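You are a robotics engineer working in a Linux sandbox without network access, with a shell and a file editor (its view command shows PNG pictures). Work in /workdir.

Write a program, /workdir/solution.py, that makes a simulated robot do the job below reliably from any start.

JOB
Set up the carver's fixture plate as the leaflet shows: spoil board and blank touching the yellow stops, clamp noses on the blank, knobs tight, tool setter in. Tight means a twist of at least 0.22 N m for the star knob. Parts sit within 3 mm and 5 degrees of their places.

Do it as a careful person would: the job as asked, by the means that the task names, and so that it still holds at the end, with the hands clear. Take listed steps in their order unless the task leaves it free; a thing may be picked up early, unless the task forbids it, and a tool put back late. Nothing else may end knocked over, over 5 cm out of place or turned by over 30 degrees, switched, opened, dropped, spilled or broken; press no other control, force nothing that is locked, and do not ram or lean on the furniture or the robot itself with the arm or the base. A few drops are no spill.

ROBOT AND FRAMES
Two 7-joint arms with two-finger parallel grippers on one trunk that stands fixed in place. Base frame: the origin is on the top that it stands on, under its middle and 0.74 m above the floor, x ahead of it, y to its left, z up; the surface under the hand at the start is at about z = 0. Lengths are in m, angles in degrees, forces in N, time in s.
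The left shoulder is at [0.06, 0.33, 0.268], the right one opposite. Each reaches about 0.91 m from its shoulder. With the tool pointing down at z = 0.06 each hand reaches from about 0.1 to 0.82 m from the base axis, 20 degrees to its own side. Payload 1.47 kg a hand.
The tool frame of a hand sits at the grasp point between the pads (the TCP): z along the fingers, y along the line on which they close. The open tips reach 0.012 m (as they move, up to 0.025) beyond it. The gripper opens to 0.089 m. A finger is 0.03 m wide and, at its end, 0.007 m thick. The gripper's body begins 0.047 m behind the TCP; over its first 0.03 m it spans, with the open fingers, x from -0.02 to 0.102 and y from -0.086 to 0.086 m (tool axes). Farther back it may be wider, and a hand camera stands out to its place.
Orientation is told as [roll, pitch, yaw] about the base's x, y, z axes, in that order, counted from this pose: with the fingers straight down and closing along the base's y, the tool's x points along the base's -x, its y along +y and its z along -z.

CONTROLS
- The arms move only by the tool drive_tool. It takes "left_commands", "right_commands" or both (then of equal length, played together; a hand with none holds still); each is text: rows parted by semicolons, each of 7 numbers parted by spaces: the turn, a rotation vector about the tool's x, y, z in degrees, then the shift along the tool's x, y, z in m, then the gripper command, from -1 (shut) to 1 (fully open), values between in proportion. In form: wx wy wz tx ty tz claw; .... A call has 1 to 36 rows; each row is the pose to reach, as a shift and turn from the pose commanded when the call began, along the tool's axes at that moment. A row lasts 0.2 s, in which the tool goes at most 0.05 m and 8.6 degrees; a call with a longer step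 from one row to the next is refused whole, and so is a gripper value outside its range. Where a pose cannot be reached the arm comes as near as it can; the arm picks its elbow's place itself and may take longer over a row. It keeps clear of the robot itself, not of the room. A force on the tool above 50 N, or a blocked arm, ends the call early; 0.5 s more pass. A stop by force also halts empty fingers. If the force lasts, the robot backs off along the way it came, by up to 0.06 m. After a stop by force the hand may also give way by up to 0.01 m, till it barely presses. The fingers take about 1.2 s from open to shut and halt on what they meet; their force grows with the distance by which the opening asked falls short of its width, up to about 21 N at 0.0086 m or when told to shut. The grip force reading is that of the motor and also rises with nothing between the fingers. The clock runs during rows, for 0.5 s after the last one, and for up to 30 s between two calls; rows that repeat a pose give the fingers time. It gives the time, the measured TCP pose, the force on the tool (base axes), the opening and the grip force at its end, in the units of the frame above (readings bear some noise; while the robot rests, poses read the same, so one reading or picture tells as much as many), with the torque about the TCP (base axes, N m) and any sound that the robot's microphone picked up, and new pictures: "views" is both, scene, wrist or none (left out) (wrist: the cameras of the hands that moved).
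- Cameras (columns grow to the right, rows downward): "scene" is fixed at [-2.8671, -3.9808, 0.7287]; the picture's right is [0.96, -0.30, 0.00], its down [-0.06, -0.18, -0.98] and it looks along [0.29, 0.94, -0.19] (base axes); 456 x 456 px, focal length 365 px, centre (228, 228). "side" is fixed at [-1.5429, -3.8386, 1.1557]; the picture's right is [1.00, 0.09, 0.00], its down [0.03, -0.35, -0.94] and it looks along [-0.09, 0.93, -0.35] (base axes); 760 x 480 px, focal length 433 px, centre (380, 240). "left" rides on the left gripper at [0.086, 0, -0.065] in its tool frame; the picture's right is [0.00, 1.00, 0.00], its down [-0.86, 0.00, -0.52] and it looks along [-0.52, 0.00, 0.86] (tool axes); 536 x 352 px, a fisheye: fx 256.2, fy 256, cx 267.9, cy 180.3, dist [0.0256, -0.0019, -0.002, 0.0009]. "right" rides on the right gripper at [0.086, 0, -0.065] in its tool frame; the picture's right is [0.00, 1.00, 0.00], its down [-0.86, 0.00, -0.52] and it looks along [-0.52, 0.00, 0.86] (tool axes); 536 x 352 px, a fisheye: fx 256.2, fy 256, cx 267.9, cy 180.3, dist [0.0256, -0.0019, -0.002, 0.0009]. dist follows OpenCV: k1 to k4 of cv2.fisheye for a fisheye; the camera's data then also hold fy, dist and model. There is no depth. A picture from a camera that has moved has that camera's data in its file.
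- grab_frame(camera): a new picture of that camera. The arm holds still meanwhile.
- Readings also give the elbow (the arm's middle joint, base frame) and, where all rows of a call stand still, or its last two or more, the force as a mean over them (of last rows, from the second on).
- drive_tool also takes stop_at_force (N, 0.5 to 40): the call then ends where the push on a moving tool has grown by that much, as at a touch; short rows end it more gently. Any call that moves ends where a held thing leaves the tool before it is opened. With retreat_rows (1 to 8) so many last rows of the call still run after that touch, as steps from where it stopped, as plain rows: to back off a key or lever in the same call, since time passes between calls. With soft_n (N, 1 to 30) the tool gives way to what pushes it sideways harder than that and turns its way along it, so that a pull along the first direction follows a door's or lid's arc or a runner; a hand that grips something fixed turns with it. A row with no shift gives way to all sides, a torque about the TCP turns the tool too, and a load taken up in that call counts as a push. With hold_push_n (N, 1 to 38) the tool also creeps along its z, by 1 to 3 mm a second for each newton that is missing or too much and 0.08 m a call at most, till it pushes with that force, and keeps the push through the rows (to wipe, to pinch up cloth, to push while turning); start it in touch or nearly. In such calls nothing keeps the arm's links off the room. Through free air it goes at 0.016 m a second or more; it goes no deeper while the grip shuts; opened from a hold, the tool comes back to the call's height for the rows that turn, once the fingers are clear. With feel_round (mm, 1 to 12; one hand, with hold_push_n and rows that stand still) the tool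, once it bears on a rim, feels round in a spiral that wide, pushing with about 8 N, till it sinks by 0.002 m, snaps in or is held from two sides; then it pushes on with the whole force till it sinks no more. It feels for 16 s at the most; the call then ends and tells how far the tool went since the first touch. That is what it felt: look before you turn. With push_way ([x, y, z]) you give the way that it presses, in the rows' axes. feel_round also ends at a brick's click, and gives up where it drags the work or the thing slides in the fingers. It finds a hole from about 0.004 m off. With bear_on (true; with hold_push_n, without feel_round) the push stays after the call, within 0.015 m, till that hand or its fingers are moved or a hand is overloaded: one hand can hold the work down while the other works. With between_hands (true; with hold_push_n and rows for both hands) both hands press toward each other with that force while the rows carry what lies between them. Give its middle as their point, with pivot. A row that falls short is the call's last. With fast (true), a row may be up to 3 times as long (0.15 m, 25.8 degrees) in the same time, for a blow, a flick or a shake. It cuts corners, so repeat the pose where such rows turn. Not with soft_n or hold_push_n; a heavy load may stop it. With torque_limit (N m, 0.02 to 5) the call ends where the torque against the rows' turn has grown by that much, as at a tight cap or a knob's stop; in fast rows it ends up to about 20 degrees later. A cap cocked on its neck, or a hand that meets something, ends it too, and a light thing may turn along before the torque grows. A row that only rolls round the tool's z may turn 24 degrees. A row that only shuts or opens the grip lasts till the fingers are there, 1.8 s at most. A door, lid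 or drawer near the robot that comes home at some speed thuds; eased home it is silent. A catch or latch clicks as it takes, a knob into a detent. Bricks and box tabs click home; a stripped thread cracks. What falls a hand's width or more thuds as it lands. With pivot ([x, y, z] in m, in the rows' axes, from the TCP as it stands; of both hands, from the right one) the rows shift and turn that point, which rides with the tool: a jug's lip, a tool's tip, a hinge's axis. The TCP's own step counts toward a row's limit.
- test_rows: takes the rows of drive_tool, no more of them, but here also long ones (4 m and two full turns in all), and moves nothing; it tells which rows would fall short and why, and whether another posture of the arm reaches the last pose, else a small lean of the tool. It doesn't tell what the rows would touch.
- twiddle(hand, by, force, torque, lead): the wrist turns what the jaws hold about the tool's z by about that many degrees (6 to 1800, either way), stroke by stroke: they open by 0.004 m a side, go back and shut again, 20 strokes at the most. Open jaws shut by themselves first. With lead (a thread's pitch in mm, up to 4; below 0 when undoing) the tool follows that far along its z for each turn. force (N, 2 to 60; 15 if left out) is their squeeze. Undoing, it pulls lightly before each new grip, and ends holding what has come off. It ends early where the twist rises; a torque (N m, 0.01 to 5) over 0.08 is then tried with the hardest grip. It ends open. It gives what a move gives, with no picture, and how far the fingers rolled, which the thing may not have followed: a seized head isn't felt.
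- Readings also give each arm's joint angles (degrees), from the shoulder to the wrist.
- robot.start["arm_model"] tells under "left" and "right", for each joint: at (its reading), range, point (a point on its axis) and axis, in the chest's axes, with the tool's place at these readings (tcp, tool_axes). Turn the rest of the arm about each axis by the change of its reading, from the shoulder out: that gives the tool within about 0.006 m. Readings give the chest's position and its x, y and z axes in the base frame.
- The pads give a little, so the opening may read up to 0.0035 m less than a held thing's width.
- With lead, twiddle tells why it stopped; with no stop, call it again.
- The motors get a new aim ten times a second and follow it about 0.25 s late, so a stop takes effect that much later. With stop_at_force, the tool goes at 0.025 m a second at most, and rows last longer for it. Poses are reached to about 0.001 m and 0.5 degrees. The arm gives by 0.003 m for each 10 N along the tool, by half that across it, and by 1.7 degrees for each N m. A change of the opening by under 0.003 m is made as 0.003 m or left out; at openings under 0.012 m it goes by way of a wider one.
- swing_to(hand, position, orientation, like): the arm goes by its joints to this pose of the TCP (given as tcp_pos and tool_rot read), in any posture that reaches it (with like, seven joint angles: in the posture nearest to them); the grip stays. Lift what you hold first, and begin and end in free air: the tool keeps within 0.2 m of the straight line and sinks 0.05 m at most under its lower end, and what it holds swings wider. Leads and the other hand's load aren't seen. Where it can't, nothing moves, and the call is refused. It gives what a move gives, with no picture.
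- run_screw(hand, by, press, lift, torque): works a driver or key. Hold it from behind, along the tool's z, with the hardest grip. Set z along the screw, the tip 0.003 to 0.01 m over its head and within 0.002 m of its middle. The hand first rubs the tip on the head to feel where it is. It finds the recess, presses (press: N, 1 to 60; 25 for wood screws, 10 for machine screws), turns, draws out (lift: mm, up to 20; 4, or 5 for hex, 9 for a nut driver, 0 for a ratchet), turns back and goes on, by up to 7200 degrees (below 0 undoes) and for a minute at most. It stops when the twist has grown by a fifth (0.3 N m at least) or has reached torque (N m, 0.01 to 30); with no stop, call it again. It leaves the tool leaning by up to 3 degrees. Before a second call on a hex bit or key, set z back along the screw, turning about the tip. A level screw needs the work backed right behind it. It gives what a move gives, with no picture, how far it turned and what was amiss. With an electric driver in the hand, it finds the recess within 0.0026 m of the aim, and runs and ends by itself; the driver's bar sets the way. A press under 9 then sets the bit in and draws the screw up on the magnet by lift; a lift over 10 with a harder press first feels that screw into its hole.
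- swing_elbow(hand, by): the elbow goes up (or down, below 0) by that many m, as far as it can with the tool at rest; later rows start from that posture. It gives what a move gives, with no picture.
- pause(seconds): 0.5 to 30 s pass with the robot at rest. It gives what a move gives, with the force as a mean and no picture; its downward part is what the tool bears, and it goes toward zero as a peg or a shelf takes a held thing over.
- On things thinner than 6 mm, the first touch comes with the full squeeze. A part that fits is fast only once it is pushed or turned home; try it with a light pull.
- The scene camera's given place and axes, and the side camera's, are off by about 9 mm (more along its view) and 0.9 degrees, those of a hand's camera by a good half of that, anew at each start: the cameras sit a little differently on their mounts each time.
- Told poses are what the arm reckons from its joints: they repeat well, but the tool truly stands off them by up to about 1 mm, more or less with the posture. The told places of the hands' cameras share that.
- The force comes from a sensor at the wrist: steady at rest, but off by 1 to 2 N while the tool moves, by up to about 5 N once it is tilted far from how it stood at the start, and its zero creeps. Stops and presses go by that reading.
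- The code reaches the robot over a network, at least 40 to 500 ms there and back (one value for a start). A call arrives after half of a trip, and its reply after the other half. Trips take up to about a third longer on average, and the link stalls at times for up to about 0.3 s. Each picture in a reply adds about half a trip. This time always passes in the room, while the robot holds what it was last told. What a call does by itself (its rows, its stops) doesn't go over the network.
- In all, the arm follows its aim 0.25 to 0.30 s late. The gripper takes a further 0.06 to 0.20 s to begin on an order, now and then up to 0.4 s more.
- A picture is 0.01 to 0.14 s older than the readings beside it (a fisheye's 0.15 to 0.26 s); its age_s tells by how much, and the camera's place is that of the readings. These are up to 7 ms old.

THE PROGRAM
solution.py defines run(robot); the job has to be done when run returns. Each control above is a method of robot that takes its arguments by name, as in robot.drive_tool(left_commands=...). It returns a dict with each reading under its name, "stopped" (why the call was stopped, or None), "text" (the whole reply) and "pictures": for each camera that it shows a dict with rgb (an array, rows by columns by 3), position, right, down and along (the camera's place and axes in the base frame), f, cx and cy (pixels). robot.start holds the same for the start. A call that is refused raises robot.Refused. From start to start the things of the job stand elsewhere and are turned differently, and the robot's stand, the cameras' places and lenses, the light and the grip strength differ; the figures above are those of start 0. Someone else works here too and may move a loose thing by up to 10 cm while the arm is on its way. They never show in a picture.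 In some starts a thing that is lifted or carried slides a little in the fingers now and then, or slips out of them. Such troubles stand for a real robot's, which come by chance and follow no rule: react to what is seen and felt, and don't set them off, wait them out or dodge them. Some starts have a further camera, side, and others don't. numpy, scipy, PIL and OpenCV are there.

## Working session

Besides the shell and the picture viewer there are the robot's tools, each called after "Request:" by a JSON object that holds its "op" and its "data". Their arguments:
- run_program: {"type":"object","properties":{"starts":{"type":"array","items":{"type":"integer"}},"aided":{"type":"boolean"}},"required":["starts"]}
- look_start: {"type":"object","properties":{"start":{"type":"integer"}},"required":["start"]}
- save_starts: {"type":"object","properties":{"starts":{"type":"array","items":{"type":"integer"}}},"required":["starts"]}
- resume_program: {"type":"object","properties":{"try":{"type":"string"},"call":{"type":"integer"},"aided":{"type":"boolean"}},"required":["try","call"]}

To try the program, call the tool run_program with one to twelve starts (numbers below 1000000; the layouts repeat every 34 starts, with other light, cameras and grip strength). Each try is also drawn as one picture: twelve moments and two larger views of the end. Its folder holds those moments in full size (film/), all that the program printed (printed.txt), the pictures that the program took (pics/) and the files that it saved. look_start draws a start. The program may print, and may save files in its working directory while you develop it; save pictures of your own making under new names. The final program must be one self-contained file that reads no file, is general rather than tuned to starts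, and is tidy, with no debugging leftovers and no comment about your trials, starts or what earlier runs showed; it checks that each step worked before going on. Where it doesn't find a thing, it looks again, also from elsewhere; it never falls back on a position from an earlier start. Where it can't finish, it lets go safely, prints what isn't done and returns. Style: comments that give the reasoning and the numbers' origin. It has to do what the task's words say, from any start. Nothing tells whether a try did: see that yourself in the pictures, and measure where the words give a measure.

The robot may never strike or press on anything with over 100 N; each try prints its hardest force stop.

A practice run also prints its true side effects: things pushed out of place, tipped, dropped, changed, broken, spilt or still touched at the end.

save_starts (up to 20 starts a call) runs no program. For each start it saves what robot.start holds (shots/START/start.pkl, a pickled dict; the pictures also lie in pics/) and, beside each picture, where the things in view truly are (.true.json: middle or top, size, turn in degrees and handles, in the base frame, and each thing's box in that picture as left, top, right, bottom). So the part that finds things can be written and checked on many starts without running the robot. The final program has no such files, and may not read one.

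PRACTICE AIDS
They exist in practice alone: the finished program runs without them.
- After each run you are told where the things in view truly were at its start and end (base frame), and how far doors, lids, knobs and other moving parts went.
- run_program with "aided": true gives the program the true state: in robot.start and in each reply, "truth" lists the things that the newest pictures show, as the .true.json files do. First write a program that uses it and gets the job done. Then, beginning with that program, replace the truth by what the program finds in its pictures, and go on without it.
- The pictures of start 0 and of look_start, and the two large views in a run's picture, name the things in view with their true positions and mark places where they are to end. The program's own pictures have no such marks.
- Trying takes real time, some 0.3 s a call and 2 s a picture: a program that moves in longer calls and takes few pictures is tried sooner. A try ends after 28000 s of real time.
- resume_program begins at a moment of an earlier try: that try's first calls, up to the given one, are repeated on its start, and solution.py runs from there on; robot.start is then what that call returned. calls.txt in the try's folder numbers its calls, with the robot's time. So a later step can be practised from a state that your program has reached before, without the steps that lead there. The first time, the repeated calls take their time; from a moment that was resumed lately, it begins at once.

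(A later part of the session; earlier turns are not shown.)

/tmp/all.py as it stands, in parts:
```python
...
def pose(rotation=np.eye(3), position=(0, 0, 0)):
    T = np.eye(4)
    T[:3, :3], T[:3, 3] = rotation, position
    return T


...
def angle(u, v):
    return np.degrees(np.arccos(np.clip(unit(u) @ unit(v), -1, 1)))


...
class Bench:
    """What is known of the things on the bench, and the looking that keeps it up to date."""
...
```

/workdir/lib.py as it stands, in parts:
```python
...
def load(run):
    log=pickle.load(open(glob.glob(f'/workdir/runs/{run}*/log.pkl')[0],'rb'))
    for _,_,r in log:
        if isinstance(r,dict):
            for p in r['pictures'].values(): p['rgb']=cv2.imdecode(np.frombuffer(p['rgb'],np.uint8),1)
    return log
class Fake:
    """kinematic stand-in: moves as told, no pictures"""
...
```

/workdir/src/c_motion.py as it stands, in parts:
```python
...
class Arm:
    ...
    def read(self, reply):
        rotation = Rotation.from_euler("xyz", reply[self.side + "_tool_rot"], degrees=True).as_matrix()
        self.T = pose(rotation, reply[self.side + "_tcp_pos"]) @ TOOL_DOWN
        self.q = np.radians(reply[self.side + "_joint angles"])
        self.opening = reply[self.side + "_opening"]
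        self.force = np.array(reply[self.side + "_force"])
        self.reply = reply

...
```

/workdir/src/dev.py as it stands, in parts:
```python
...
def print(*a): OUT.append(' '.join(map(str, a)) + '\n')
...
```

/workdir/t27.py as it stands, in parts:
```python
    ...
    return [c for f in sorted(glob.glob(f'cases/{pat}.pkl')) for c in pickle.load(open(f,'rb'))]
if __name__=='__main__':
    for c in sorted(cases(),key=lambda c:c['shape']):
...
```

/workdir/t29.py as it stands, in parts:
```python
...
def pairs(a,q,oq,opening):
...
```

Request:
{"op": "run_program", "data": {"starts": [13,5,7,1,3,6,8,9], "aided": true}}

```text
start 13: the program ran to its end; ended at 2039 s after 873 calls; force stops 0; side effects: none; picture: runs/014_start13/film.png
truly, at the start (base frame, m): yellow stop middle [0.479, -0.017, 0.018], turned -153.0 degrees; red heel post middle [0.518, 0.209, 0.021], turned 13.0 degrees; blue strap clamp middle [0.166, -0.091, 0.005], turned 157.0 degrees; yellow stop middle [0.154, 0.096, 0.018], turned -10.0 degrees; red heel post middle [0.272, 0.214, 0.021], turned -159.0 degrees; blue strap clamp middle [0.162, -0.248, 0.005], turned -144.0 degrees; yellow stop middle [0.224, 0.082, 0.018], turned 43.0 degrees; red heel post middle [0.501, 0.311, 0.021], turned -29.0 degrees; blue strap clamp middle [0.32, -0.386, 0.005], turned -36.0 degrees; spoil board middle [0.115, 0.179, 0.005], turned 0.0 degrees; thick carving blank middle [0.349, 0.219, 0.009], turned -91.0 degrees; green tool setter middle [0.312, -0.472, 0.016], turned -73.0 degrees; star knob middle [0.415, -0.58, 0.012], turned 175.0 degrees; star knob middle [0.233, -0.514, 0.012], turned 151.0 degrees; star knob middle [0.509, -0.46, 0.012], turned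 -130.0 degrees; leaflet middle [0.609, -0.157, 0.133], turned -91.0 degrees
truly, at the end (base frame, m): yellow stop middle [0.333, -0.003, 0.023], turned -146.0 degrees; red heel post middle [0.518, 0.209, 0.021], turned 13.0 degrees; blue strap clamp middle [0.166, -0.091, 0.005], turned 157.0 degrees; yellow stop middle [0.37, -0.152, 0.023], turned -80.0 degrees; red heel post middle [0.272, 0.214, 0.021], turned -159.0 degrees; blue strap clamp middle [0.162, -0.248, 0.005], turned -144.0 degrees; yellow stop middle [0.37, -0.052, 0.023], turned -22.0 degrees; red heel post middle [0.501, 0.311, 0.021], turned -29.0 degrees; blue strap clamp middle [0.32, -0.386, 0.005], turned -36.0 degrees; spoil board middle [0.334, -0.106, 0.023], turned -90.0 degrees; thick carving blank middle [0.349, 0.219, 0.009], turned -91.0 degrees; green tool setter middle [0.312, -0.472, 0.016], turned -73.0 degrees; star knob middle [0.415, -0.58, 0.012], turned 175.0 degrees; star knob middle [0.233, -0.514, 0.012], turned 151.0 degrees; star knob middle [0.509, -0.46, 0.012], turned -130.0 degrees
spoil board: it did not come up with the hand.
The spoil board is not in its place.
spoil board: none is to be seen.
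spoil board: none is to be seen.
spoil board: none is to be seen.
spoil board: none is to be seen.
spoil board: none is to be seen.
spoil board: none is to be seen.
spoil board: none is to be seen.
spoil board: none is to be seen.
spoil board: none is to be seen.
spoil board: none is to be seen.
spoil board: none is to be seen.
Looking elsewhere: the left arm finds no free way.
spoil board: none is to be seen.
Giving up: the spoil board could not be put in its place.
Not done: spoil board, blank, red heel post, red heel post, red heel post, strap clamp, strap clamp, strap clamp, star knob, star knob, star knob, tool setter.
calls 874 cpu 126

start 5: the program ran to its end; ended at 1440 s after 484 calls; force stops 0; side effects: none; picture: runs/014_start5/film.png
truly, at the start (base frame, m): yellow stop middle [0.625, 0.459, 0.018], turned 171.0 degrees; red heel post middle [0.274, 0.592, 0.021], turned 77.0 degrees; blue strap clamp middle [0.365, 0.004, 0.005], turned 139.0 degrees; yellow stop middle [0.286, 0.388, 0.018], turned -77.0 degrees; red heel post middle [0.502, 0.616, 0.021], turned -141.0 degrees; blue strap clamp middle [0.489, -0.104, 0.005], turned -52.0 degrees; yellow stop middle [0.292, 0.487, 0.018], turned -137.0 degrees; red heel post middle [0.489, 0.323, 0.021], turned -8.0 degrees; blue strap clamp middle [0.301, -0.11, 0.005], turned 40.0 degrees; spoil board middle [0.171, 0.531, 0.005], turned 109.0 degrees; thick carving blank middle [0.351, 0.451, 0.009], turned -88.0 degrees; green tool setter middle [0.485, 0.01, 0.016], turned 172.0 degrees; star knob middle [0.131, 0.06, 0.012], turned -3.0 degrees; star knob middle [0.341, -0.182, 0.012], turned -5.0 degrees; star knob middle [0.201, -0.22, 0.012], turned 7.0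 degrees; leaflet middle [0.629, 0.207, 0.133], turned -89.0 degrees
truly, at the end (base frame, m): yellow stop middle [0.37, 0.248, 0.023], turned 97.0 degrees; red heel post middle [0.421, 0.199, 0.026], turned 59.0 degrees; blue strap clamp middle [0.275, 0.246, 0.051], turned -90.0 degrees; yellow stop middle [0.37, 0.148, 0.023], turned -169.0 degrees; red heel post middle [0.245, 0.246, 0.026], turned -178.0 degrees; blue strap clamp middle [0.392, 0.198, 0.051], turned 90.0 degrees; yellow stop middle [0.333, 0.297, 0.023], turned 165.0 degrees; red heel post middle [0.245, 0.15, 0.026], turned -71.0 degrees; blue strap clamp middle [0.273, 0.15, 0.051], turned -90.0 degrees; spoil board middle [0.334, 0.199, 0.023], turned 90.0 degrees; thick carving blank middle [0.334, 0.199, 0.037], turned 90.0 degrees; green tool setter middle [0.403, 0.09, 0.026], turned 176.0 degrees; star knob middle [0.283, 0.15, 0.067], turned 105.0 degrees; star knob middle [0.383, 0.198, 0.067], turned 108.0 degrees; star knob middle [0.283, 0.246, 0.067], turned 136.0 degrees
star knob: no hand can get at it.
star knob: no hand can get at it.
star knob: no hand can get at it.
star knob: no hand can get at it.
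star knob: no hand can get at it.
star knob: no hand can get at it.
star knob: it does not sit in the fingers as planned.
star knob: it does not sit in the fingers as planned.
star knob: it does not sit in the fingers as planned.
tool setter: the fingers did not close on it.
tool setter: it does not sit in the fingers as planned.
The fixture is set up.
calls 485 cpu 46

start 7: the program ran to its end; ended at 1353 s after 396 calls; force stops 0; side effects: none; picture: runs/014_start7/film.png
truly, at the start (base frame, m): yellow stop middle [0.18, 0.275, 0.018], turned -3.0 degrees; red heel post middle [0.521, 0.375, 0.021], turned -147.0 degrees; blue strap clamp middle [0.327, -0.397, 0.005], turned 128.0 degrees; yellow stop middle [0.329, 0.43, 0.018], turned -92.0 degrees; red heel post middle [0.549, 0.253, 0.021], turned -101.0 degrees; blue strap clamp middle [0.157, -0.256, 0.005], turned 76.0 degrees; yellow stop middle [0.489, 0.119, 0.018], turned 89.0 degrees; red heel post middle [0.473, -0.031, 0.021], turned 60.0 degrees; blue strap clamp middle [0.187, -0.466, 0.005], turned -71.0 degrees; spoil board middle [0.146, 0.168, 0.005], turned 18.0 degrees; thick carving blank middle [0.358, 0.285, 0.009], turned -90.0 degrees; green tool setter middle [0.165, -0.178, 0.016], turned 31.0 degrees; star knob middle [0.454, -0.177, 0.012], turned 1.0 degrees; star knob middle [0.436, -0.273, 0.012], turned 151.0 degrees; star knob middle [0.28, -0.249, 0.012], turned -96.0 degrees; leaflet middle [0.613, -0.046, 0.133], turned -91.0 degrees
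truly, at the end (base frame, m): yellow stop middle [0.37, 0.048, 0.023], turned -27.0 degrees; red heel post middle [0.421, -0.002, 0.026], turned 154.0 degrees; blue strap clamp middle [0.274, -0.05, 0.051], turned -89.0 degrees; yellow stop middle [0.333, 0.097, 0.023], turned -101.0 degrees; red heel post middle [0.245, 0.046, 0.026], turned 96.0 degrees; blue strap clamp middle [0.393, -0.001, 0.051], turned 90.0 degrees; yellow stop middle [0.37, -0.052, 0.023], turned 79.0 degrees; red heel post middle [0.245, -0.05, 0.026], turned 6.0 degrees; blue strap clamp middle [0.274, 0.046, 0.051], turned -90.0 degrees; spoil board middle [0.334, -0.001, 0.023], turned 90.0 degrees; thick carving blank middle [0.334, -0.001, 0.037], turned 90.0 degrees; green tool setter middle [0.403, -0.109, 0.026], turned -24.0 degrees; star knob middle [0.283, 0.046, 0.067], turned -165.0 degrees; star knob middle [0.383, -0.002, 0.067], turned -43.0 degrees; star knob middle [0.283, -0.05, 0.067], turned 73.0 degrees
blank: no hand can get at it.
blank: the arm fell short on its way down.
The fixture is set up.
calls 397 cpu 33

start 1: the program ran to its end; ended at 1541 s after 560 calls; force stops 0; side effects: none; picture: runs/014_start1/film.png
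truly, at the start (base frame, m): yellow stop middle [0.196, 0.233, 0.008], turned 89.0 degrees; red heel post middle [0.521, 0.29, 0.021], turned -87.0 degrees; blue strap clamp middle [0.346, -0.371, 0.005], turned -26.0 degrees; yellow stop middle [0.456, 0.158, 0.018], turned -63.0 degrees; red heel post middle [0.081, 0.175, 0.021], turned 96.0 degrees; blue strap clamp middle [0.13, -0.034, 0.005], turned -20.0 degrees; yellow stop middle [0.495, 0.149, 0.018], turned -52.0 degrees; red heel post middle [0.472, 0.003, 0.021], turned -142.0 degrees; blue strap clamp middle [0.448, -0.235, 0.005], turned 148.0 degrees; spoil board middle [0.27, 0.275, 0.005], turned -90.0 degrees; thick carving blank middle [0.356, 0.272, 0.009], turned -92.0 degrees; green tool setter middle [0.517, -0.429, 0.016], turned 91.0 degrees; star knob middle [0.474, -0.079, 0.012], turned 124.0 degrees; star knob middle [0.359, -0.25, 0.012], turned 33.0 degrees; star knob middle [0.161, -0.295, 0.012], turned 38.0 degrees; drilled post block middle [0.453, 0.273, 0.01], turned -90.0 degrees
truly, at the end (base frame, m): yellow stop middle [0.37, -0.052, 0.023], turned 48.0 degrees; red heel post middle [0.421, -0.002, 0.026], turned -107.0 degrees; blue strap clamp middle [0.274, -0.049, 0.051], turned -90.0 degrees; yellow stop middle [0.37, 0.048, 0.023], turned -34.0 degrees; red heel post middle [0.245, 0.046, 0.026], turned 78.0 degrees; blue strap clamp middle [0.393, -0.001, 0.051], turned 90.0 degrees; yellow stop middle [0.333, 0.096, 0.023], turned -55.0 degrees; red heel post middle [0.245, -0.05, 0.026], turned 127.0 degrees; blue strap clamp middle [0.274, 0.046, 0.051], turned -90.0 degrees; spoil board middle [0.334, -0.002, 0.023], turned -90.0 degrees; thick carving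 blank middle [0.334, -0.002, 0.037], turned -90.0 degrees; green tool setter middle [0.402, -0.11, 0.026], turned 120.0 degrees; star knob middle [0.383, -0.002, 0.067], turned 77.0 degrees; star knob middle [0.283, 0.046, 0.067], turned 155.0 degrees; star knob middle [0.283, -0.05, 0.067], turned 11.0 degrees
yellow stop: there is no room to set it down as it is held.
star knob: the arm fell short on its way down.
star knob: it does not sit in the fingers as planned.
star knob: the arm fell short on its way down.
star knob: it does not sit in the fingers as planned.
star knob: the arm fell short on its way down.
The fixture is set up.
calls 561 cpu 65

start 3: the program ran to its end; ended at 523 s after 226 calls; force stops 0; side effects: none; picture: runs/014_start3/film.png
truly, at the start (base frame, m): yellow stop middle [0.068, 0.175, 0.018], turned -4.0 degrees; red heel post middle [0.523, 0.398, 0.021], turned -47.0 degrees; blue strap clamp middle [0.469, -0.39, 0.005], turned 156.0 degrees; yellow stop middle [0.411, 0.471, 0.018], turned 143.0 degrees; red heel post middle [0.257, 0.355, 0.021], turned 49.0 degrees; blue strap clamp middle [0.37, -0.266, 0.005], turned 118.0 degrees; yellow stop middle [0.201, 0.242, 0.018], turned 28.0 degrees; red heel post middle [0.513, 0.129, 0.021], turned 4.0 degrees; blue strap clamp middle [0.046, -0.144, 0.005], turned -74.0 degrees; spoil board middle [0.258, 0.257, 0.005], turned -89.0 degrees; thick carving blank middle [0.341, 0.313, 0.009], turned -90.0 degrees; green tool setter middle [0.29, -0.226, 0.016], turned -86.0 degrees; star knob middle [0.334, -0.391, 0.012], turned -2.0 degrees; star knob middle [0.453, -0.258, 0.012], turned 88.0 degrees; star knob middle [0.223, -0.252, 0.012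], turned -95.0 degrees; drilled post block middle [0.453, 0.273, 0.01], turned -90.0 degrees
truly, at the end (base frame, m): yellow stop middle [0.369, -0.052, 0.023], turned 22.0 degrees; red heel post middle [0.523, 0.398, 0.021], turned -47.0 degrees; blue strap clamp middle [0.469, -0.39, 0.005], turned 156.0 degrees; yellow stop middle [0.333, 0.096, 0.023], turned 61.0 degrees; red heel post middle [0.6, 0.198, 0.021], turned -42.0 degrees; blue strap clamp middle [0.37, -0.266, 0.005], turned 118.0 degrees; yellow stop middle [0.369, 0.048, 0.023], turned 9.0 degrees; red heel post middle [0.513, 0.129, 0.021], turned 4.0 degrees; blue strap clamp middle [0.046, -0.144, 0.005], turned -74.0 degrees; spoil board middle [0.278, 0.327, 0.005], turned -88.0 degrees; thick carving blank middle [0.341, 0.313, 0.009], turned -90.0 degrees; green tool setter middle [0.29, -0.226, 0.016], turned -86.0 degrees; star knob middle [0.334, -0.391, 0.012], turned -2.0 degrees; star knob middle [0.453, -0.258, 0.012], turned 88.0 degrees; star knob middle [0.223, -0.252, 0.012], turned -95.0 degrees
spoil board: the fingers did not close on it.
spoil board: no hand can get at it.
spoil board: no hand can get at it.
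spoil board: no hand can get at it.
spoil board: no hand can get at it.
spoil board: no hand can get at it.
spoil board: no hand can get at it.
spoil board: no hand can get at it.
spoil board: no hand can get at it.
spoil board: no hand can get at it.
spoil board: no hand can get at it.
spoil board: no hand can get at it.
spoil board: no hand can get at it.
Giving up: the spoil board could not be put in its place.
Not done: spoil board, blank, red heel post, red heel post, red heel post, strap clamp, strap clamp, strap clamp, star knob, star knob, star knob, tool setter.
calls 227 cpu 31

start 6: the program ran to its end; ended at 1308 s after 397 calls; force stops 0; side effects: none; picture: runs/014_start6/film.png
truly, at the start (base frame, m): yellow stop middle [0.174, 0.247, 0.018], turned 16.0 degrees; red heel post middle [0.476, 0.3, 0.021], turned 48.0 degrees; blue strap clamp middle [0.525, -0.173, 0.005], turned -96.0 degrees; yellow stop middle [0.532, 0.575, 0.018], turned -29.0 degrees; red heel post middle [0.61, 0.441, 0.021], turned -145.0 degrees; blue strap clamp middle [0.145, -0.034, 0.005], turned -143.0 degrees; yellow stop middle [0.225, 0.542, 0.018], turned 14.0 degrees; red heel post middle [0.265, 0.588, 0.021], turned -178.0 degrees; blue strap clamp middle [0.152, 0.055, 0.005], turned 105.0 degrees; spoil board middle [0.134, 0.511, 0.005], turned 99.0 degrees; thick carving blank middle [0.346, 0.487, 0.009], turned -90.0 degrees; green tool setter middle [0.31, -0.169, 0.016], turned -71.0 degrees; star knob middle [0.29, -0.107, 0.012], turned -9.0 degrees; star knob middle [0.277, -0.234, 0.012], turned 109.0 degrees; star knob middle [0.478, -0.241, 0.012], turned 169.0 degrees; leaflet middle [0.615, 0.147, 0.133], turned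 -93.0 degrees
truly, at the end (base frame, m): yellow stop middle [0.37, 0.148, 0.023], turned 21.0 degrees; red heel post middle [0.245, 0.246, 0.026], turned 0.0 degrees; blue strap clamp middle [0.275, 0.15, 0.051], turned -90.0 degrees; yellow stop middle [0.333, 0.297, 0.023], turned -80.0 degrees; red heel post middle [0.245, 0.15, 0.026], turned 143.0 degrees; blue strap clamp middle [0.275, 0.246, 0.051], turned -90.0 degrees; yellow stop middle [0.37, 0.249, 0.023], turned -79.0 degrees; red heel post middle [0.421, 0.198, 0.026], turned 17.0 degrees; blue strap clamp middle [0.393, 0.199, 0.051], turned 90.0 degrees; spoil board middle [0.334, 0.199, 0.023], turned 90.0 degrees; thick carving blank middle [0.334, 0.199, 0.037], turned 90.0 degrees; green tool setter middle [0.403, 0.09, 0.026], turned -41.0 degrees; star knob middle [0.283, 0.15, 0.067], turned 135.0 degrees; star knob middle [0.283, 0.246, 0.067], turned -134.0 degrees; star knob middle [0.383, 0.198, 0.067], turned -131.0 degrees
red heel post: there is no room to set it down as it is held.
The fixture is set up.
calls 398 cpu 30

start 8: the program ran to its end; ended at 1385 s after 478 calls; force stops 0; side effects: none; picture: runs/014_start8/film.png
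truly, at the start (base frame, m): yellow stop middle [0.159, 0.202, 0.018], turned 51.0 degrees; red heel post middle [0.339, 0.407, 0.021], turned -87.0 degrees; blue strap clamp middle [0.181, -0.409, 0.005], turned 140.0 degrees; yellow stop middle [0.463, 0.459, 0.018], turned 124.0 degrees; red heel post middle [0.537, 0.378, 0.011], turned -8.0 degrees; blue strap clamp middle [0.361, -0.495, 0.005], turned -49.0 degrees; yellow stop middle [0.466, 0.389, 0.018], turned -129.0 degrees; red heel post middle [0.18, 0.152, 0.021], turned 96.0 degrees; blue strap clamp middle [0.394, -0.213, 0.005], turned -53.0 degrees; spoil board middle [0.267, 0.266, 0.005], turned -90.0 degrees; thick carving blank middle [0.38, 0.278, 0.009], turned -109.0 degrees; green tool setter middle [0.349, -0.32, 0.016], turned -35.0 degrees; star knob middle [0.297, -0.227, 0.012], turned 36.0 degrees; star knob middle [0.457, -0.312, 0.012], turned 107.0 degrees; star knob middle [0.14, -0.208, 0.012], turned -55.0 degrees; leaflet middle [0.609, -0.108, 0.133], turned -87.0 degrees
truly, at the end (base frame, m): yellow stop middle [0.37, -0.052, 0.023], turned 57.0 degrees; red heel post middle [0.421, -0.002, 0.026], turned -171.0 degrees; blue strap clamp middle [0.274, 0.045, 0.051], turned -90.0 degrees; yellow stop middle [0.333, 0.097, 0.023], turned 11.0 degrees; red heel post middle [0.245, -0.05, 0.026], turned -30.0 degrees; blue strap clamp middle [0.274, -0.05, 0.051], turned -91.0 degrees; yellow stop middle [0.37, 0.048, 0.023], turned 135.0 degrees; red heel post middle [0.245, 0.046, 0.026], turned -131.0 degrees; blue strap clamp middle [0.392, -0.001, 0.051], turned 90.0 degrees; spoil board middle [0.334, -0.001, 0.023], turned -90.0 degrees; thick carving blank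 middle [0.334, -0.001, 0.037], turned -90.0 degrees; green tool setter middle [0.403, -0.109, 0.026], turned -32.0 degrees; star knob middle [0.383, -0.002, 0.067], turned 121.0 degrees; star knob middle [0.283, 0.046, 0.067], turned -27.0 degrees; star knob middle [0.283, -0.05, 0.067], turned 44.0 degrees
red heel post: the fingers did not close on it.
strap clamp: the arm fell short on its way down.
strap clamp: the arm fell short on its way down.
The fixture is set up.
calls 479 cpu 42

start 9: the program ran to its end; ended at 699 s after 358 calls; force stops 0; side effects: none; picture: runs/014_start9/film.png
truly, at the start (base frame, m): yellow stop middle [0.282, 0.478, 0.018], turned -88.0 degrees; red heel post middle [0.365, 0.526, 0.021], turned 118.0 degrees; blue strap clamp middle [0.473, 0.059, 0.005], turned -3.0 degrees; yellow stop middle [0.096, 0.123, 0.018], turned -95.0 degrees; red heel post middle [0.114, 0.259, 0.021], turned -60.0 degrees; blue strap clamp middle [0.427, -0.242, 0.005], turned 66.0 degrees; yellow stop middle [0.552, 0.37, 0.018], turned 87.0 degrees; red heel post middle [0.199, 0.298, 0.021], turned -155.0 degrees; blue strap clamp middle [0.126, -0.077, 0.005], turned 94.0 degrees; spoil board middle [0.272, 0.352, 0.005], turned -88.0 degrees; thick carving blank middle [0.354, 0.385, 0.009], turned -87.0 degrees; green tool setter middle [0.444, -0.085, 0.016], turned 160.0 degrees; star knob middle [0.224, -0.108, 0.012], turned -46.0 degrees; star knob middle [0.364, -0.126, 0.012], turned 165.0 degrees; star knob middle [0.163, -0.198, 0.012], turned 75.0 degrees; drilled post block middle [0.453, 0.373, 0.01], turned -90.0 degrees
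truly, at the end (base frame, m): yellow stop middle [0.37, 0.148, 0.023], turned 121.0 degrees; red heel post middle [0.421, 0.098, 0.026], turned 81.0 degrees; blue strap clamp middle [0.473, 0.059, 0.005], turned -3.0 degrees; yellow stop middle [0.37, 0.048, 0.023], turned -79.0 degrees; red heel post middle [0.114, 0.259, 0.021], turned -60.0 degrees; blue strap clamp middle [0.427, -0.242, 0.005], turned 66.0 degrees; red heel post middle [0.245, 0.146, 0.026], turned 176.0 degrees; blue strap clamp middle [0.126, -0.077, 0.005], turned 94.0 degrees; spoil board middle [0.334, 0.099, 0.023], turned -90.0 degrees; thick carving blank middle [0.334, 0.099, 0.037], turned -90.0 degrees; green tool setter middle [0.444, -0.085, 0.016], turned 160.0 degrees; star knob middle [0.224, -0.108, 0.012], turned -46.0 degrees; star knob middle [0.364, -0.126, 0.012], turned 165.0 degrees; star knob middle [0.163, -0.198, 0.012], turned 75.0 degrees
spoil board: the fingers did not close on it.
spoil board: the hand caught on something as it rose.
red heel post: no camera can be aimed there.
red heel post: no camera can be aimed there.
red heel post: no camera can be aimed there.
red heel post: no camera can be aimed there.
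red heel post: no camera can be aimed there.
red heel post: no camera can be aimed there.
red heel post: the arm fell short on its way down.
red heel post: the arm fell short on its way down.
red heel post: no camera can be aimed there.
red heel post: the arm fell short on its way down.
red heel post: the arm fell short on its way down.
red heel post: the arm fell short on its way down.
red heel post: the arm fell short on its way down.
red heel post: the arm fell short on its way down.
Giving up: the red heel post could not be put in its place.
Not done: red heel post, strap clamp, strap clamp, strap clamp, star knob, star knob, star knob, tool setter.
calls 359 cpu 45
```

```bash
cd /workdir; head -32 runs/014_start13/dev.txt | cut -c1-220; cat cl.py tr.py
```

```text
[54] surveyed; missing {}
[63] grip yellow stop right tilt 0 open 0.0159 at [ 0.48  -0.017  0.017] fit [-0.002  0.086  0.028] 0.2351 0.70274246 q [35, 25, 2, 116, -1, 38, -100]
[67] in hand [-0.9   0.03  0.97] -0.2957 0.0626 0.0507 
[67] plate [0.78 0.23 0.09]
[69] insert [0. 0. 0.] [-0.1   0.43 -0.76] [ 0.  -0.3  0.8]
[87] grip yellow stop right tilt 0 open 0.0159 at [0.224 0.083 0.018] fit [0.555 0.184 0.047] 0.1528 0.7150894 q [64, 14, 4, 134, -2, 33, -85]
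[91] in hand [-1.05  0.15  0.99] -0.519 0.0825 0.0609 
[91] plate [ 0.475 -0.3    0.077]
[93] insert [0. 0. 0.] [-0.01  0.85 -0.02] [-0.1  0.5  0.6]
[111] grip yellow stop right tilt 0 open 0.0159 at [0.155 0.097 0.017] fit [-0.181 -0.015  0.014] 0.1194 0.83366054 q [70, 13, 7, 136, -3, 32, -8]
[115] in hand [-0.364  0.001  0.02 ] 0.2602 0.2918 0.2929 
[115] plate [-0.378  0.061 -0.09 ]
[117] insert [0. 0. 0.] [-0.19 -0.24 -1.19] [-0.1 -0.1  0.6]
[121]    check yellow stop seen 0.44 col 0.69 misfit 0.15 gain 0.15 off 1.6 turned 1.1 
[135] grip spoil board right tilt 30 open 0.0559 at [0.115 0.179 0.004] fit [ 0.413  0.049 -0.069] 0.1443 0.9977434 q [69, 32, 5, 111, 34, 52, 49]
spoil board: it did not come up with the hand.
[150] grip spoil board left tilt 30 open 0.0559 at [0.115 0.177 0.005] fit [-1.79 -0.07  0.5 ] 0.209 0.9854948 q [13, -18, 39, 172, 40, 55, 11]
[155] in hand [-0.64  0.03  1.56] 0.4003 0.0923 0.1178 
[155] plate [-0.283  0.387  0.051]
[157] board [0.335 0.344 0.389]
[163] push [1. 0. 0.] True -1.94 [-0.9  0.6  0. ] [0.1, -0.3, 179.4]
[168] push [0. 1. 0.] True -2.67 [ 0.6 -1.1 -0.2] [0.0, 0.8, 89.8]
[173] push [1. 0. 0.] True -1.84 [-0.6  0.6 -0.1] [0.1, 0.1, 179.3]
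[177]    check spoil board seen 0.99 col 0.96 misfit 0.07 gain 0.25 off 4.2 turned 0.2 ASTRAY
[179]    check spoil board seen 0.94 col 0.98 misfit 0.08 gain 0.29 off 4.1 turned 0.2 ASTRAY
The spoil board is not in its place.
spoil board: none is to be seen.
spoil board: none is to be seen.
spoil board: none is to be seen.
spoil board: none is to be seen.
spoil board: none is to be seen.
spoil board: none is to be seen.
# compact call list: python3 cl.py run from to
import sys,glob,pickle,numpy as np
log=pickle.load(open(glob.glob(f'/workdir/runs/{sys.argv[1]}*/log.pkl')[0],'rb'))
a,b=int(sys.argv[2]),int(sys.argv[3])
for i in range(a,min(b+1,len(log))):
    n,kw,r=log[i]
    if not isinstance(r,dict): print(i,n,'REFUSED',r[:150]);continue
    h=kw.get('hand') or kw.get('camera') or ('left' if 'left_commands' in kw else 'right')
    rows=kw.get(h+'_commands','').count(';')+1
    o={k:(np.round(v,2).tolist() if not isinstance(v,str) else v) for k,v in kw.items() if k not in('hand','left_commands','right_commands','position','orientation','like') and v!='none'}
    print(i,n[:5],h[0],rows,o or '',f"t{r['time_s']:.0f}",np.round(np.array(r[h+'_tcp_pos'])*1000,1).tolist(),r[h+'_tool_rot'],'F',r[h+'_force'],'o',round(r[h+'_opening']*1000,1),'g',r[h+'_gripper_force'],(r['stopped'] or '')[:90],r.get('sound',''), *([r[h+'_joint angles']] if len(sys.argv)>4 else []))
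# truth of named things over time: python3 tr.py run name [from to]
import sys,glob,pickle
log=pickle.load(open(glob.glob(f'/workdir/runs/{sys.argv[1]}*/log.pkl')[0],'rb'))
a,b=(int(sys.argv[3]),int(sys.argv[4])) if len(sys.argv)>3 else (0,len(log))
seen=set()
for i,(n,kw,r) in enumerate(log[:b+1]):
    if isinstance(r,dict) and i>=a:
        for t in r.get('truth',[]):
            k=(t['name'],tuple(t['centre']),t['yaw'],t['tilt'])
            if any(s in t['name'] for s in sys.argv[2].split(',')) and k not in seen and (r['pictures'] or len(sys.argv)>3):
                seen.add(k);print(i,*k)
```

```bash
cd /workdir && python3 cl.py 014_start13 130 180 | cut -c1-260; python3 tr.py 014_start13 spoil,stop 125 182
```

```text
130 drive r 2 {'views': 'wrist'} t302 [136.0, 178.9, 129.4] [-0.2, -29.2, -179.8] F [-0.1, -0.2, 0.3] o 71.8 g 0.0  
131 swing r 1  t303 [113.8, 178.9, 130.0] [-0.2, -29.2, -179.8] F [-0.3, -0.1, 0.8] o 71.8 g 0.1  
132 drive r 20 {'stop_at_force': 8} t308 [111.8, 180.0, 35.3] [-0.3, -29.7, -179.8] F [-0.1, -0.1, 0.4] o 71.8 g 0.0  
133 drive r 5 {'stop_at_force': 8} t310 [113.4, 178.8, 27.9] [-0.3, -29.7, -179.9] F [-0.2, -0.2, -0.2] o 71.8 g 0.1  
134 drive r 2  t311 [113.4, 178.7, 28.0] [-0.2, -29.7, -179.9] F [-0.1, -0.1, 0.3] o 55.9 g 26.9  
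135 drive r 2 {'views': 'wrist'} t313 [113.3, 178.7, 28.0] [-0.2, -29.7, -179.9] F [-0.1, -0.3, 0.6] o 55.9 g 27.0  
136 drive r 3  t314 [113.1, 178.8, 43.2] [-0.3, -29.7, -179.9] F [-0.3, -0.4, -0.8] o 55.9 g 27.1  
137 drive r 4  t316 [113.2, 178.2, 134.7] [-0.4, -29.6, -179.6] F [-0.9, -0.2, 0.2] o 14.8 g 1.5 stopped in row 4 (right hand): the held thing left the tool; the commanded pose is now the 
138 drive r 2  t318 [113.1, 178.4, 134.5] [-0.4, -29.6, -179.7] F [-0.3, -0.5, 0.1] o 22.9 g 0.0  
139 drive r 2  t319 [113.1, 178.4, 134.5] [-0.4, -29.6, -179.7] F [-0.3, -0.5, 0.0] o 40.0 g 0.1  
140 drive r 2 {'views': 'wrist'} t320 [113.0, 178.4, 134.5] [-0.4, -29.6, -179.7] F [-0.3, -0.4, 0.0] o 40.0 g 0.0  
141 swing r 1  t323 [374.7, -14.0, 436.9] [-13.9, -5.6, -169.6] F [0.0, -0.2, -0.1] o 40.0 g 0.0  
142 swing r 1  t325 [257.4, -329.1, 641.2] [0.1, 15.0, -179.9] F [1.0, -0.1, -0.5] o 40.0 g 0.0  
143 drive l 2  t327 [256.8, 330.2, 641.6] [0.1, 15.1, 179.9] F [0.6, 0.3, -0.2] o 72.2 g 0.0  
144 swing l 1  t329 [114.7, 178.4, 130.2] [0.0, -30.2, 176.2] F [0.3, -0.3, 0.6] o 72.2 g 0.0  
145 drive l 2 {'views': 'wrist'} t331 [114.9, 178.3, 130.5] [0.0, -30.2, 176.2] F [0.3, -0.1, 0.9] o 72.2 g 0.1  
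146 swing l 1  t332 [113.8, 177.3, 130.4] [0.0, -30.2, 175.7] F [0.6, -0.1, 0.3] o 72.2 g 0.1  
147 drive l 20 {'stop_at_force': 8} t337 [114.5, 176.3, 35.7] [0.0, -29.9, 176.2] F [0.6, -0.1, 0.5] o 72.2 g 0.2  
148 drive l 5 {'stop_at_force': 8} t339 [113.5, 177.1, 28.8] [0.0, -29.9, 175.7] F [0.7, -0.1, 0.6] o 72.2 g 0.0  
149 drive l 2  t341 [113.9, 177.1, 29.0] [-0.1, -30.0, 175.7] F [0.1, -0.4, 0.8] o 55.9 g 27.8  
150 drive l 2 {'views': 'wrist'} t342 [113.9, 177.1, 28.9] [-0.1, -30.1, 175.7] F [-0.1, -0.4, 0.8] o 55.9 g 27.7  
151 drive l 3  t344 [113.4, 177.3, 43.5] [-0.1, -30.1, 175.6] F [0.7, 0.1, -0.6] o 55.9 g 27.4  
152 drive l 4  t345 [113.9, 177.6, 134.7] [-0.1, -30.0, 175.6] F [0.1, 0.0, -0.3] o 55.9 g 28.0  
153 swing l 1  t348 [348.2, 5.7, 270.3] [0.4, -2.2, 114.1] F [0.3, 0.4, -0.9] o 55.9 g 27.4  
154 swing l 1  t349 [331.5, -104.9, 134.1] [-0.1, -29.9, 90.0] F [0.7, 0.3, -1.0] o 55.9 g 27.4  
155 drive l 2 {'views': 'wrist'} t350 [331.2, -104.9, 134.5] [-0.1, -29.8, 90.0] F [0.6, 0.9, -0.9] o 55.9 g 27.4  
156 drive l 18 {'stop_at_force': 8} t355 [330.0, -103.9, 52.1] [-0.1, -29.9, 90.1] F [0.9, 0.9, -1.4] o 55.9 g 27.9  
157 drive l 10 {'stop_at_force': 4.5} t357 [330.9, -103.8, 47.5] [0.6, -29.6, 89.7] F [0.8, 0.5, 0.2] o 55.9 g 27.5 stopped in row 8 (left hand): the force on the tool changed by as much as was asked; the c 
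158 drive l 2  t359 [330.9, -103.7, 47.5] [0.6, -29.6, 89.7] F [0.6, 0.9, -0.3] o 64.0 g 0.1  
159 drive l 4  t360 [330.3, -103.6, 130.5] [0.6, -29.5, 89.7] F [0.8, 0.5, -0.1] o 64.0 g 0.1  
160 drive l 2  t363 [330.4, -103.7, 130.4] [0.6, -29.6, 89.7] F [0.6, 0.5, -0.1] o 0.0 g 22.6  
161 swing l 1  t365 [281.9, -102.3, 130.5] [0.1, -0.1, 179.7] F [0.5, 0.2, -0.2] o 0.0 g 22.2  
162 drive l 18 {'stop_at_force': 8} t370 [281.2, -102.8, 45.7] [0.0, -0.1, -179.9] F [0.2, 0.4, 0.2] o 0.0 g 22.3  
163 drive l 27 {'stop_at_force': 4.5} t375 [291.3, -103.1, 45.7] [0.1, -0.3, 179.4] F [-0.9, 0.6, 0.0] o 0.0 g 22.3 stopped in row 23 (left hand): the force on the tool changed by as much as was asked; the  
164 drive l 1  t376 [282.1, -102.2, 45.8] [-0.3, 0.5, 180.0] F [0.5, 0.4, -0.2] o 0.0 g 23.0  
165 drive l 4  t378 [281.5, -102.2, 130.7] [-0.2, 0.5, 180.0] F [0.3, 0.4, -0.4] o 0.0 g 22.5  
166 swing l 1  t380 [333.3, -216.6, 130.8] [-0.1, -0.1, 89.8] F [0.6, 0.8, 0.1] o 0.0 g 22.2  
167 drive l 19 {'stop_at_force': 8} t385 [332.7, -217.3, 45.4] [-0.1, -0.1, 89.9] F [0.2, 0.3, -0.1] o 0.0 g 21.7  
168 drive l 27 {'stop_at_force': 4.5} t390 [332.3, -206.2, 46.4] [0.0, 0.8, 89.8] F [0.6, -1.1, -0.2] o 0.0 g 21.9 stopped in row 24 (left hand): the force on the tool changed by as much as was asked; the  
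169 drive l 1  t391 [333.8, -216.7, 45.1] [0.3, -0.7, 89.9] F [0.6, 0.4, 0.4] o 0.0 g 22.3  
170 drive l 4  t393 [333.8, -216.1, 129.6] [0.3, -0.7, 89.9] F [0.3, 0.4, -0.5] o 0.0 g 22.4  
171 swing l 1  t396 [281.7, -102.8, 130.5] [0.1, -0.1, -180.0] F [0.6, 0.3, -0.1] o 0.0 g 22.5  
172 drive l 18 {'stop_at_force': 8} t400 [281.5, -102.5, 45.8] [0.0, -0.2, 179.9] F [0.7, 0.4, 0.1] o 0.0 g 23.0  
173 drive l 27 {'stop_at_force': 4.5} t405 [291.2, -102.7, 45.6] [0.1, 0.1, 179.3] F [-0.6, 0.6, -0.1] o 0.0 g 22.4 stopped in row 23 (left hand): the force on the tool changed by as much as was asked; the  
174 drive l 1  t406 [281.7, -102.7, 45.7] [-0.4, 0.3, -179.9] F [0.4, 0.7, -0.5] o 0.0 g 22.7  
175 drive l 4  t408 [281.3, -102.4, 129.8] [-0.3, 0.2, -179.9] F [0.1, 0.2, -0.2] o 0.0 g 22.7  
176 drive l 2  t410 [281.3, -102.7, 130.7] [-0.4, 0.2, -179.9] F [0.2, 0.4, -0.2] o 40.0 g 0.1  
177 drive l 2 {'views': 'wrist'} t411 [281.3, -102.7, 130.7] [-0.4, 0.2, -179.9] F [0.5, 0.2, -0.2] o 40.0 g 0.0  
178 swing l 1  t415 [324.8, -118.1, 129.2] [0.1, -0.1, 59.8] F [0.4, 0.9, -0.1] o 40.0 g 0.1  
179 drive l 2 {'views': 'wrist'} t416 [325.0, -118.3, 129.6] [0.0, -0.1, 59.9] F [0.3, 0.5, 0.1] o 40.0 g 0.0  
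180 swing l 1  t418 [313.3, -184.2, 218.0] [0.0, -0.1, 59.9] F [0.2, 0.3, -0.2] o 40.0 g 0.1  
125 yellow stop (0.333, -0.003, 0.023) -140.0 0
125 yellow stop (0.37, -0.152, 0.023) -82.0 0
125 yellow stop (0.369, -0.052, 0.023) -21.0 0
125 spoil board (0.115, 0.179, 0.005) 0.0 0
136 spoil board (0.115, 0.179, 0.02) 0.0 0
137 spoil board (0.115, 0.178, 0.005) -4.0 0
149 spoil board (0.114, 0.178, 0.005) -4.0 0
151 spoil board (0.114, 0.178, 0.02) -4.0 0
152 spoil board (0.115, 0.178, 0.111) -4.0 0
153 spoil board (0.353, -0.005, 0.249) -66.0 28
154 spoil board (0.331, -0.105, 0.11) -90.0 0
156 spoil board (0.33, -0.104, 0.028) -90.0 0
157 spoil board (0.331, -0.104, 0.023) -90.0 1
158 spoil board (0.331, -0.104, 0.023) -90.0 0
163 yellow stop (0.37, -0.152, 0.023) -81.0 1
163 spoil board (0.334, -0.104, 0.023) -90.0 0
168 yellow stop (0.37, -0.152, 0.023) -81.0 0
168 spoil board (0.333, -0.101, 0.023) -90.0 0
173 yellow stop (0.37, -0.152, 0.023) -80.0 0
173 spoil board (0.334, -0.106, 0.023) -90.0 0
177 yellow stop (0.333, -0.003, 0.023) -146.0 0
177 yellow stop (0.37, -0.052, 0.023) -22.0 0
```

```bash
cd /workdir && grep -h "check blank\|check spoil" runs/014_*/dev.txt | awk '{print $3,$(NF-2)}' | sort | uniq -c | sort -k2,2 -k3,3n | awk '{printf "%s:%s x%s  ", $2,$3,$1}'; echo; grep -h "push" runs/014_*/dev.txt | awk '{print $3$4$5,$6,$7}' | tr '\n' ';'; echo; for s in 5 7 1 6 8 9 3; do echo == $s; grep -v "check\|plate\|in hand\|push\|twiddle" runs/014_start$s/dev.txt | grep -B2 -A1 "^[a-zA-Z]" | cut -c1-200 | uniq | head -0; done; grep -h "insert" runs/014_*/dev.txt | grep -v "insert \[0. 0. 0.\]" | cut -c1-120; grep -h SLID runs/014_*/dev.txt
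```

```text
blank:turned x2  blank:0.4 x2  blank:0.5 x1  blank:0.6 x1  blank:0.7 x3  blank:0.8 x3  blank:0.9 x6  blank:1.0 x1  blank:1.1 x1  blank:1.2 x2  blank:1.3 x7  blank:1.4 x5  blank:1.5 x4  blank:1.6 x2  blank:1.7 x6  blank:1.8 x1  blank:1.9 x4  blank:2.0 x3  blank:2.1 x1  blank:2.2 x2  blank:2.3 x2  blank:2.5 x1  spoil:turned x2  spoil:0.4 x1  spoil:0.7 x1  spoil:0.8 x1  spoil:1.0 x1  spoil:1.5 x1  spoil:2.2 x1  
[1.0.0.] True -2.02;[0.1.0.] True -2.34;[1.0.0.] True -2.02;[1.0.0.] True -2.22;[0.1.0.] True -2.25;[1.0.0.] True -1.92;[1.0.0.] True -1.94;[0.1.0.] True -2.67;[1.0.0.] True -1.84;[1.0.0.] True -1.46;[0.1.0.] True -2.14;[1.0.0.] True -1.86;[1.0.0.] True -1.76;[0.1.0.] True -2.43;[1.0.0.] True -1.86;[1.0.0.] True -1.78;[0.1.0.] True -2.11;[1.0.0.] True -1.58;[1.0.0.] True -1.78;[0.1.0.] True -2.11;[1.0.0.] True -1.88;[1.0.0.] True -1.94;[0.1.0.] True -2.07;[1.0.0.] True -2.04;[1.0.0.] True -1.87;[0.1.0.] True -2.1;[1.0.0.] True -1.66;[1.0.0.] True -2.13;[0.1.0.] True -2.21;[1.0.0.] True -2.03;[1.0.0.] True -2.13;[0.1.0.] True -2.31;[1.0.0.] True -1.83;[1.0.0.] True -2.32;[0.1.0.] True -2.04;[1.0.0.] True -2.22;[1.0.0.] True -2.25;[0.1.0.] True -2.42;[1.0.0.] True -2.35;
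== 5
== 7
== 1
== 6
== 8
== 9
== 3
[75] insert [1.2 0.  0. ] [ 0.2   0.63 10.82] [-0.5 -0.5  0. ]
[77] insert [0.6  1.04 0.  ] [-0.6   0.43 11.02] [-0.3 -0.6 -0.3]
[79] insert [-0.6   1.04  0.  ] [-0.098  0.127 -0.079] [-0.6 -0.4  0.6]
[190] insert [1.2 0.  0. ] [ 1.44  0.22 11.59] [-0.1 -0.4  0.7]
[192] insert [0.6  1.04 0.  ] [ 0.24  1.42 10.09] [-0.2 -0.3  0.4]
[194] insert [-0.6   1.04  0.  ] [-0.86  0.62 -1.51] [0.3 0.  0.3]
[387] insert [1.2 0.  0. ] [1.73 0.95 3.22] [0.3 1.3 0. ]
[50] insert [1.2 0.  0. ] [ 1.26 -0.14 10.34] [ 0.1 -0.2  0.6]
[52] insert [0.6  1.04 0.  ] [ 1.86  0.86 10.34] [0.1 0.  0.8]
[54] insert [-0.6   1.04  0.  ] [-0.34  0.56  8.74] [0.1 0.3 0.6]
[56] insert [-1.2  0.   0. ] [-0.54  1.26  7.84] [0.2 0.1 0.1]
[58] insert [-0.6  -1.04  0.  ] [-0.84 -1.54 10.44] [0.2 0.1 0.9]
[60] insert [ 0.6  -1.04  0.  ] [ 0.96 -1.04 10.44] [ 0.4 -0.1  0.6]
[62] insert [2.4 0.  0. ] [ 2.36 -0.84 10.34] [0.1 0.  0.7]
[64] insert [1.94 1.41 0.  ] [ 3.06  1.16 10.34] [ 0.1 -0.1  0.7]
[66] insert [0.74 2.28 0.  ] [ 1.16  1.76 10.44] [0.1 0.2 0.7]
[68] insert [-0.74  2.28  0.  ] [-0.94  1.86 -2.56] [0.3 0.2 1.3]
[351] insert [1.2 0.  0. ] [ 1.89 -0.2  -0.14] [0.2 0.5 1. ]
[99] in hand [0.5  0.15 0.85] 5.46 0.4298 0.2572 SLID
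[226] in hand [-0.62  0.02  3.19] 0.1826 0.6501 0.0665 SLID
[304] in hand [ 1.29 -0.13  3.31] 1.95 0.2067 0.0276 SLID
[44] in hand [ 0.94 -0.06 -1.51] 1.64 0.3563 0.0446 SLID
```

```bash
cd /workdir && grep -v "check\|plate\|push\|twiddle" runs/014_start5/dev.txt | tail -32 | cut -c1-200
```

```text
[276] grip strap clamp left tilt 0 open 0.024 at [ 0.301 -0.109  0.005] fit [0.51  0.165 0.049] 0.0469 0.94694775 q [58, 25, 3, 120, -2, 35, 12]
[280] in hand [-0.274  0.149  0.585] -0.2834 0.0208 0.0201 
[282] insert [0. 0. 0.] [-0.075 -0.006 -0.221] [-0.4 -0.3  1. ]
[294] grip star knob left tilt 0 open 0.032 at [ 0.342 -0.182  0.012] fit [ 0.381  0.141 -0.016] 0.171 0.78011155 q [59, 36, 2, 100, -2, 44, -63]
[298] in hand [-0.099  0.13   0.225] -0.9 0.0832 0.0774 
[300] knob on stud [-0.04 -0.56  6.91] [-0.9 -0.5  0.1]
[314] grip star knob left tilt 0 open 0.032 at [ 0.202 -0.22   0.011] fit [ 0.72  0.23 -0.01] 0.1805 0.676139 q [68, 34, 8, 105, -7, 42, -33]
[318] in hand [0.029 0.067 0.209] -1.29 0.0971 0.0911 
[320] knob on stud [ 0.29 -0.2   6.46] [-0.7 -0.3  0. ]
star knob: no hand can get at it.
star knob: no hand can get at it.
star knob: no hand can get at it.
star knob: no hand can get at it.
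star knob: no hand can get at it.
star knob: no hand can get at it.
[378] grip star knob left tilt 0 open 0.032 at [0.131 0.06  0.011] fit [ 0.504  0.263 -0.028] 0.1965 0.39265445 q [69, -10, 7, 167, 3, 24, 70]
star knob: it does not sit in the fingers as planned.
[390] grip star knob left tilt 0 open 0.0325 at [0.131 0.06  0.011] fit [ 0.133  0.15  -0.03 ] 0.2291 0.40319613 q [93, -11, -20, 168, -10, 23, 77]
star knob: it does not sit in the fingers as planned.
[406] grip star knob left tilt 0 open 0.032 at [0.131 0.059 0.011] fit [ 0.28   0.255 -0.023] 0.1895 0.39676923 q [38, -13, 43, 167, 22, 25, 55]
star knob: it does not sit in the fingers as planned.
[418] grip star knob left tilt 0 open 0.0325 at [0.131 0.059 0.011] fit [ 0.4    0.262 -0.042] 0.2944 0.54776114 q [58, -11, 20, 167, 9, 23, 123]
[422] in hand [-0.247  0.077  0.3  ] -1.51 0.0927 0.0949 
[424] knob on stud [ 0.02 -0.2   6.79] [ 0.  -0.8  0.9]
tool setter: the fingers did not close on it.
[456] grip tool setter left tilt 14 open 0.0332 at [ 0.516 -0.037  0.015] fit [-2.42  0.25  0.18] 0.6211 0.7323189 q [17, 35, 19, 105, 5, 37, -108]
tool setter: it does not sit in the fingers as planned.
[468] grip tool setter left tilt 0 open 0.0313 at [ 0.517 -0.036  0.015] fit [-1.07  0.23  0.17] 0.4658 0.85764325 q [42, 36, -4, 100, 3, 44, -108]
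[472] in hand [-1.76  0.25  0.72] -2.61 0.1117 0.1194 
[474] insert [0. 0. 0.] [ 0.08 -0.19 -0.77] [-0.4 -0.3  0.7]
The fixture is set up.
calls 485 cpu 46
```

```bash
cd /workdir && cat > t30.py <<'EOF'
# drive_tool calls that fell short: what does the reply say
from lib import *
import re
from t29 import pairs
for run in sys.argv[1:]:
    log=pickle.load(open(glob.glob(f'/workdir/runs/{run}*/log.pkl')[0],'rb'));b=Bench(Fake(load(run)[0][2]))
    for i,(n,kw,r) in enumerate(log):
        if n=='drive_tool' and isinstance(r,dict):
            a=b.arms['right_commands' in kw];prev=[x[2] for x in log[:i] if isinstance(x[2],dict)][-1]
            a.read(prev);T0=a.T;q0=a.q;row=np.array(kw[a.side+'_commands'].split(';')[-1].split(),float)
            goal=T0@pose(Rotation.from_rotvec(row[:3],degrees=True).as_matrix(),row[3:6]);a.read(r)
            d=(a.T-goal)[:3,3]*1e3
            if not r['stopped'] and norm(d)>2.6:
                p=pairs(a,a.q,np.radians(r[a.other.side+'_joint angles']),a.opening)
                print(run,i,a.side,'goal',goal[:3,3].round(3),'off',d.round(1),'tilt',round(angle(goal[:3,2],-Z)),np.degrees(a.q).round().astype(int).tolist(),{k:float(v[0]) for k,v in p.items() if v[0]<.03},[k for k in r if k not in log[0][2] and k not in('stopped',)][:3])
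EOF
sed -i 's/^rows=\[\]/if __name__!="__main__":sys.argv_=sys.argv\nrows=[]/' t29.py; python3 - <<'EOF'
s=open('/workdir/t29.py').read()
i=s.index('if __name__')
body=s[s.index('rows=[]'):]
open('/workdir/t29.py','w').write(s[:i]+'if __name__=="__main__":\n'+''.join('  '+l+'\n' for l in body.splitlines()))
EOF
export OMP_NUM_THREADS=1; python3 t30.py 014_start7 014_start1/ 014_start8 014_start9 014_start5 014_start6 014_start3
```

```text
014_start7 155 right goal [0.358 0.307 0.035] off [ 0.3 -0.4  3.6] tilt 0 [65, 61, 0, 54, 0, 64, -26] {} ["right joints allow a turn about the tool's z of"]
014_start7 156 right goal [0.359 0.307 0.126] off [-0.3 -0.1 -4.1] tilt 1 [64, 57, 1, 49, -1, 74, -25] {} ["right joints allow a turn about the tool's z of"]
014_start7 267 left goal [ 0.4   -0.003  0.137] off [ 1.2  2.6 -0.6] tilt 30 [38, 26, -3, 98, 18, 82, 29] {} ['left_mean force', 'right_mean force', "left joints allow a turn about the tool's z of"]Traceback (most recent call last):
  File "/workdir/t30.py", line 6, in <module>
    log=pickle.load(open(glob.glob(f'/workdir/runs/{run}*/log.pkl')[0],'rb'));b=Bench(Fake(load(run)[0][2]))
                         ~~~~~~~~~~~~~~~~~~~~~~~~~~~~~~~~~~~~~~~~~~^^^
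IndexError: list index out of range
```

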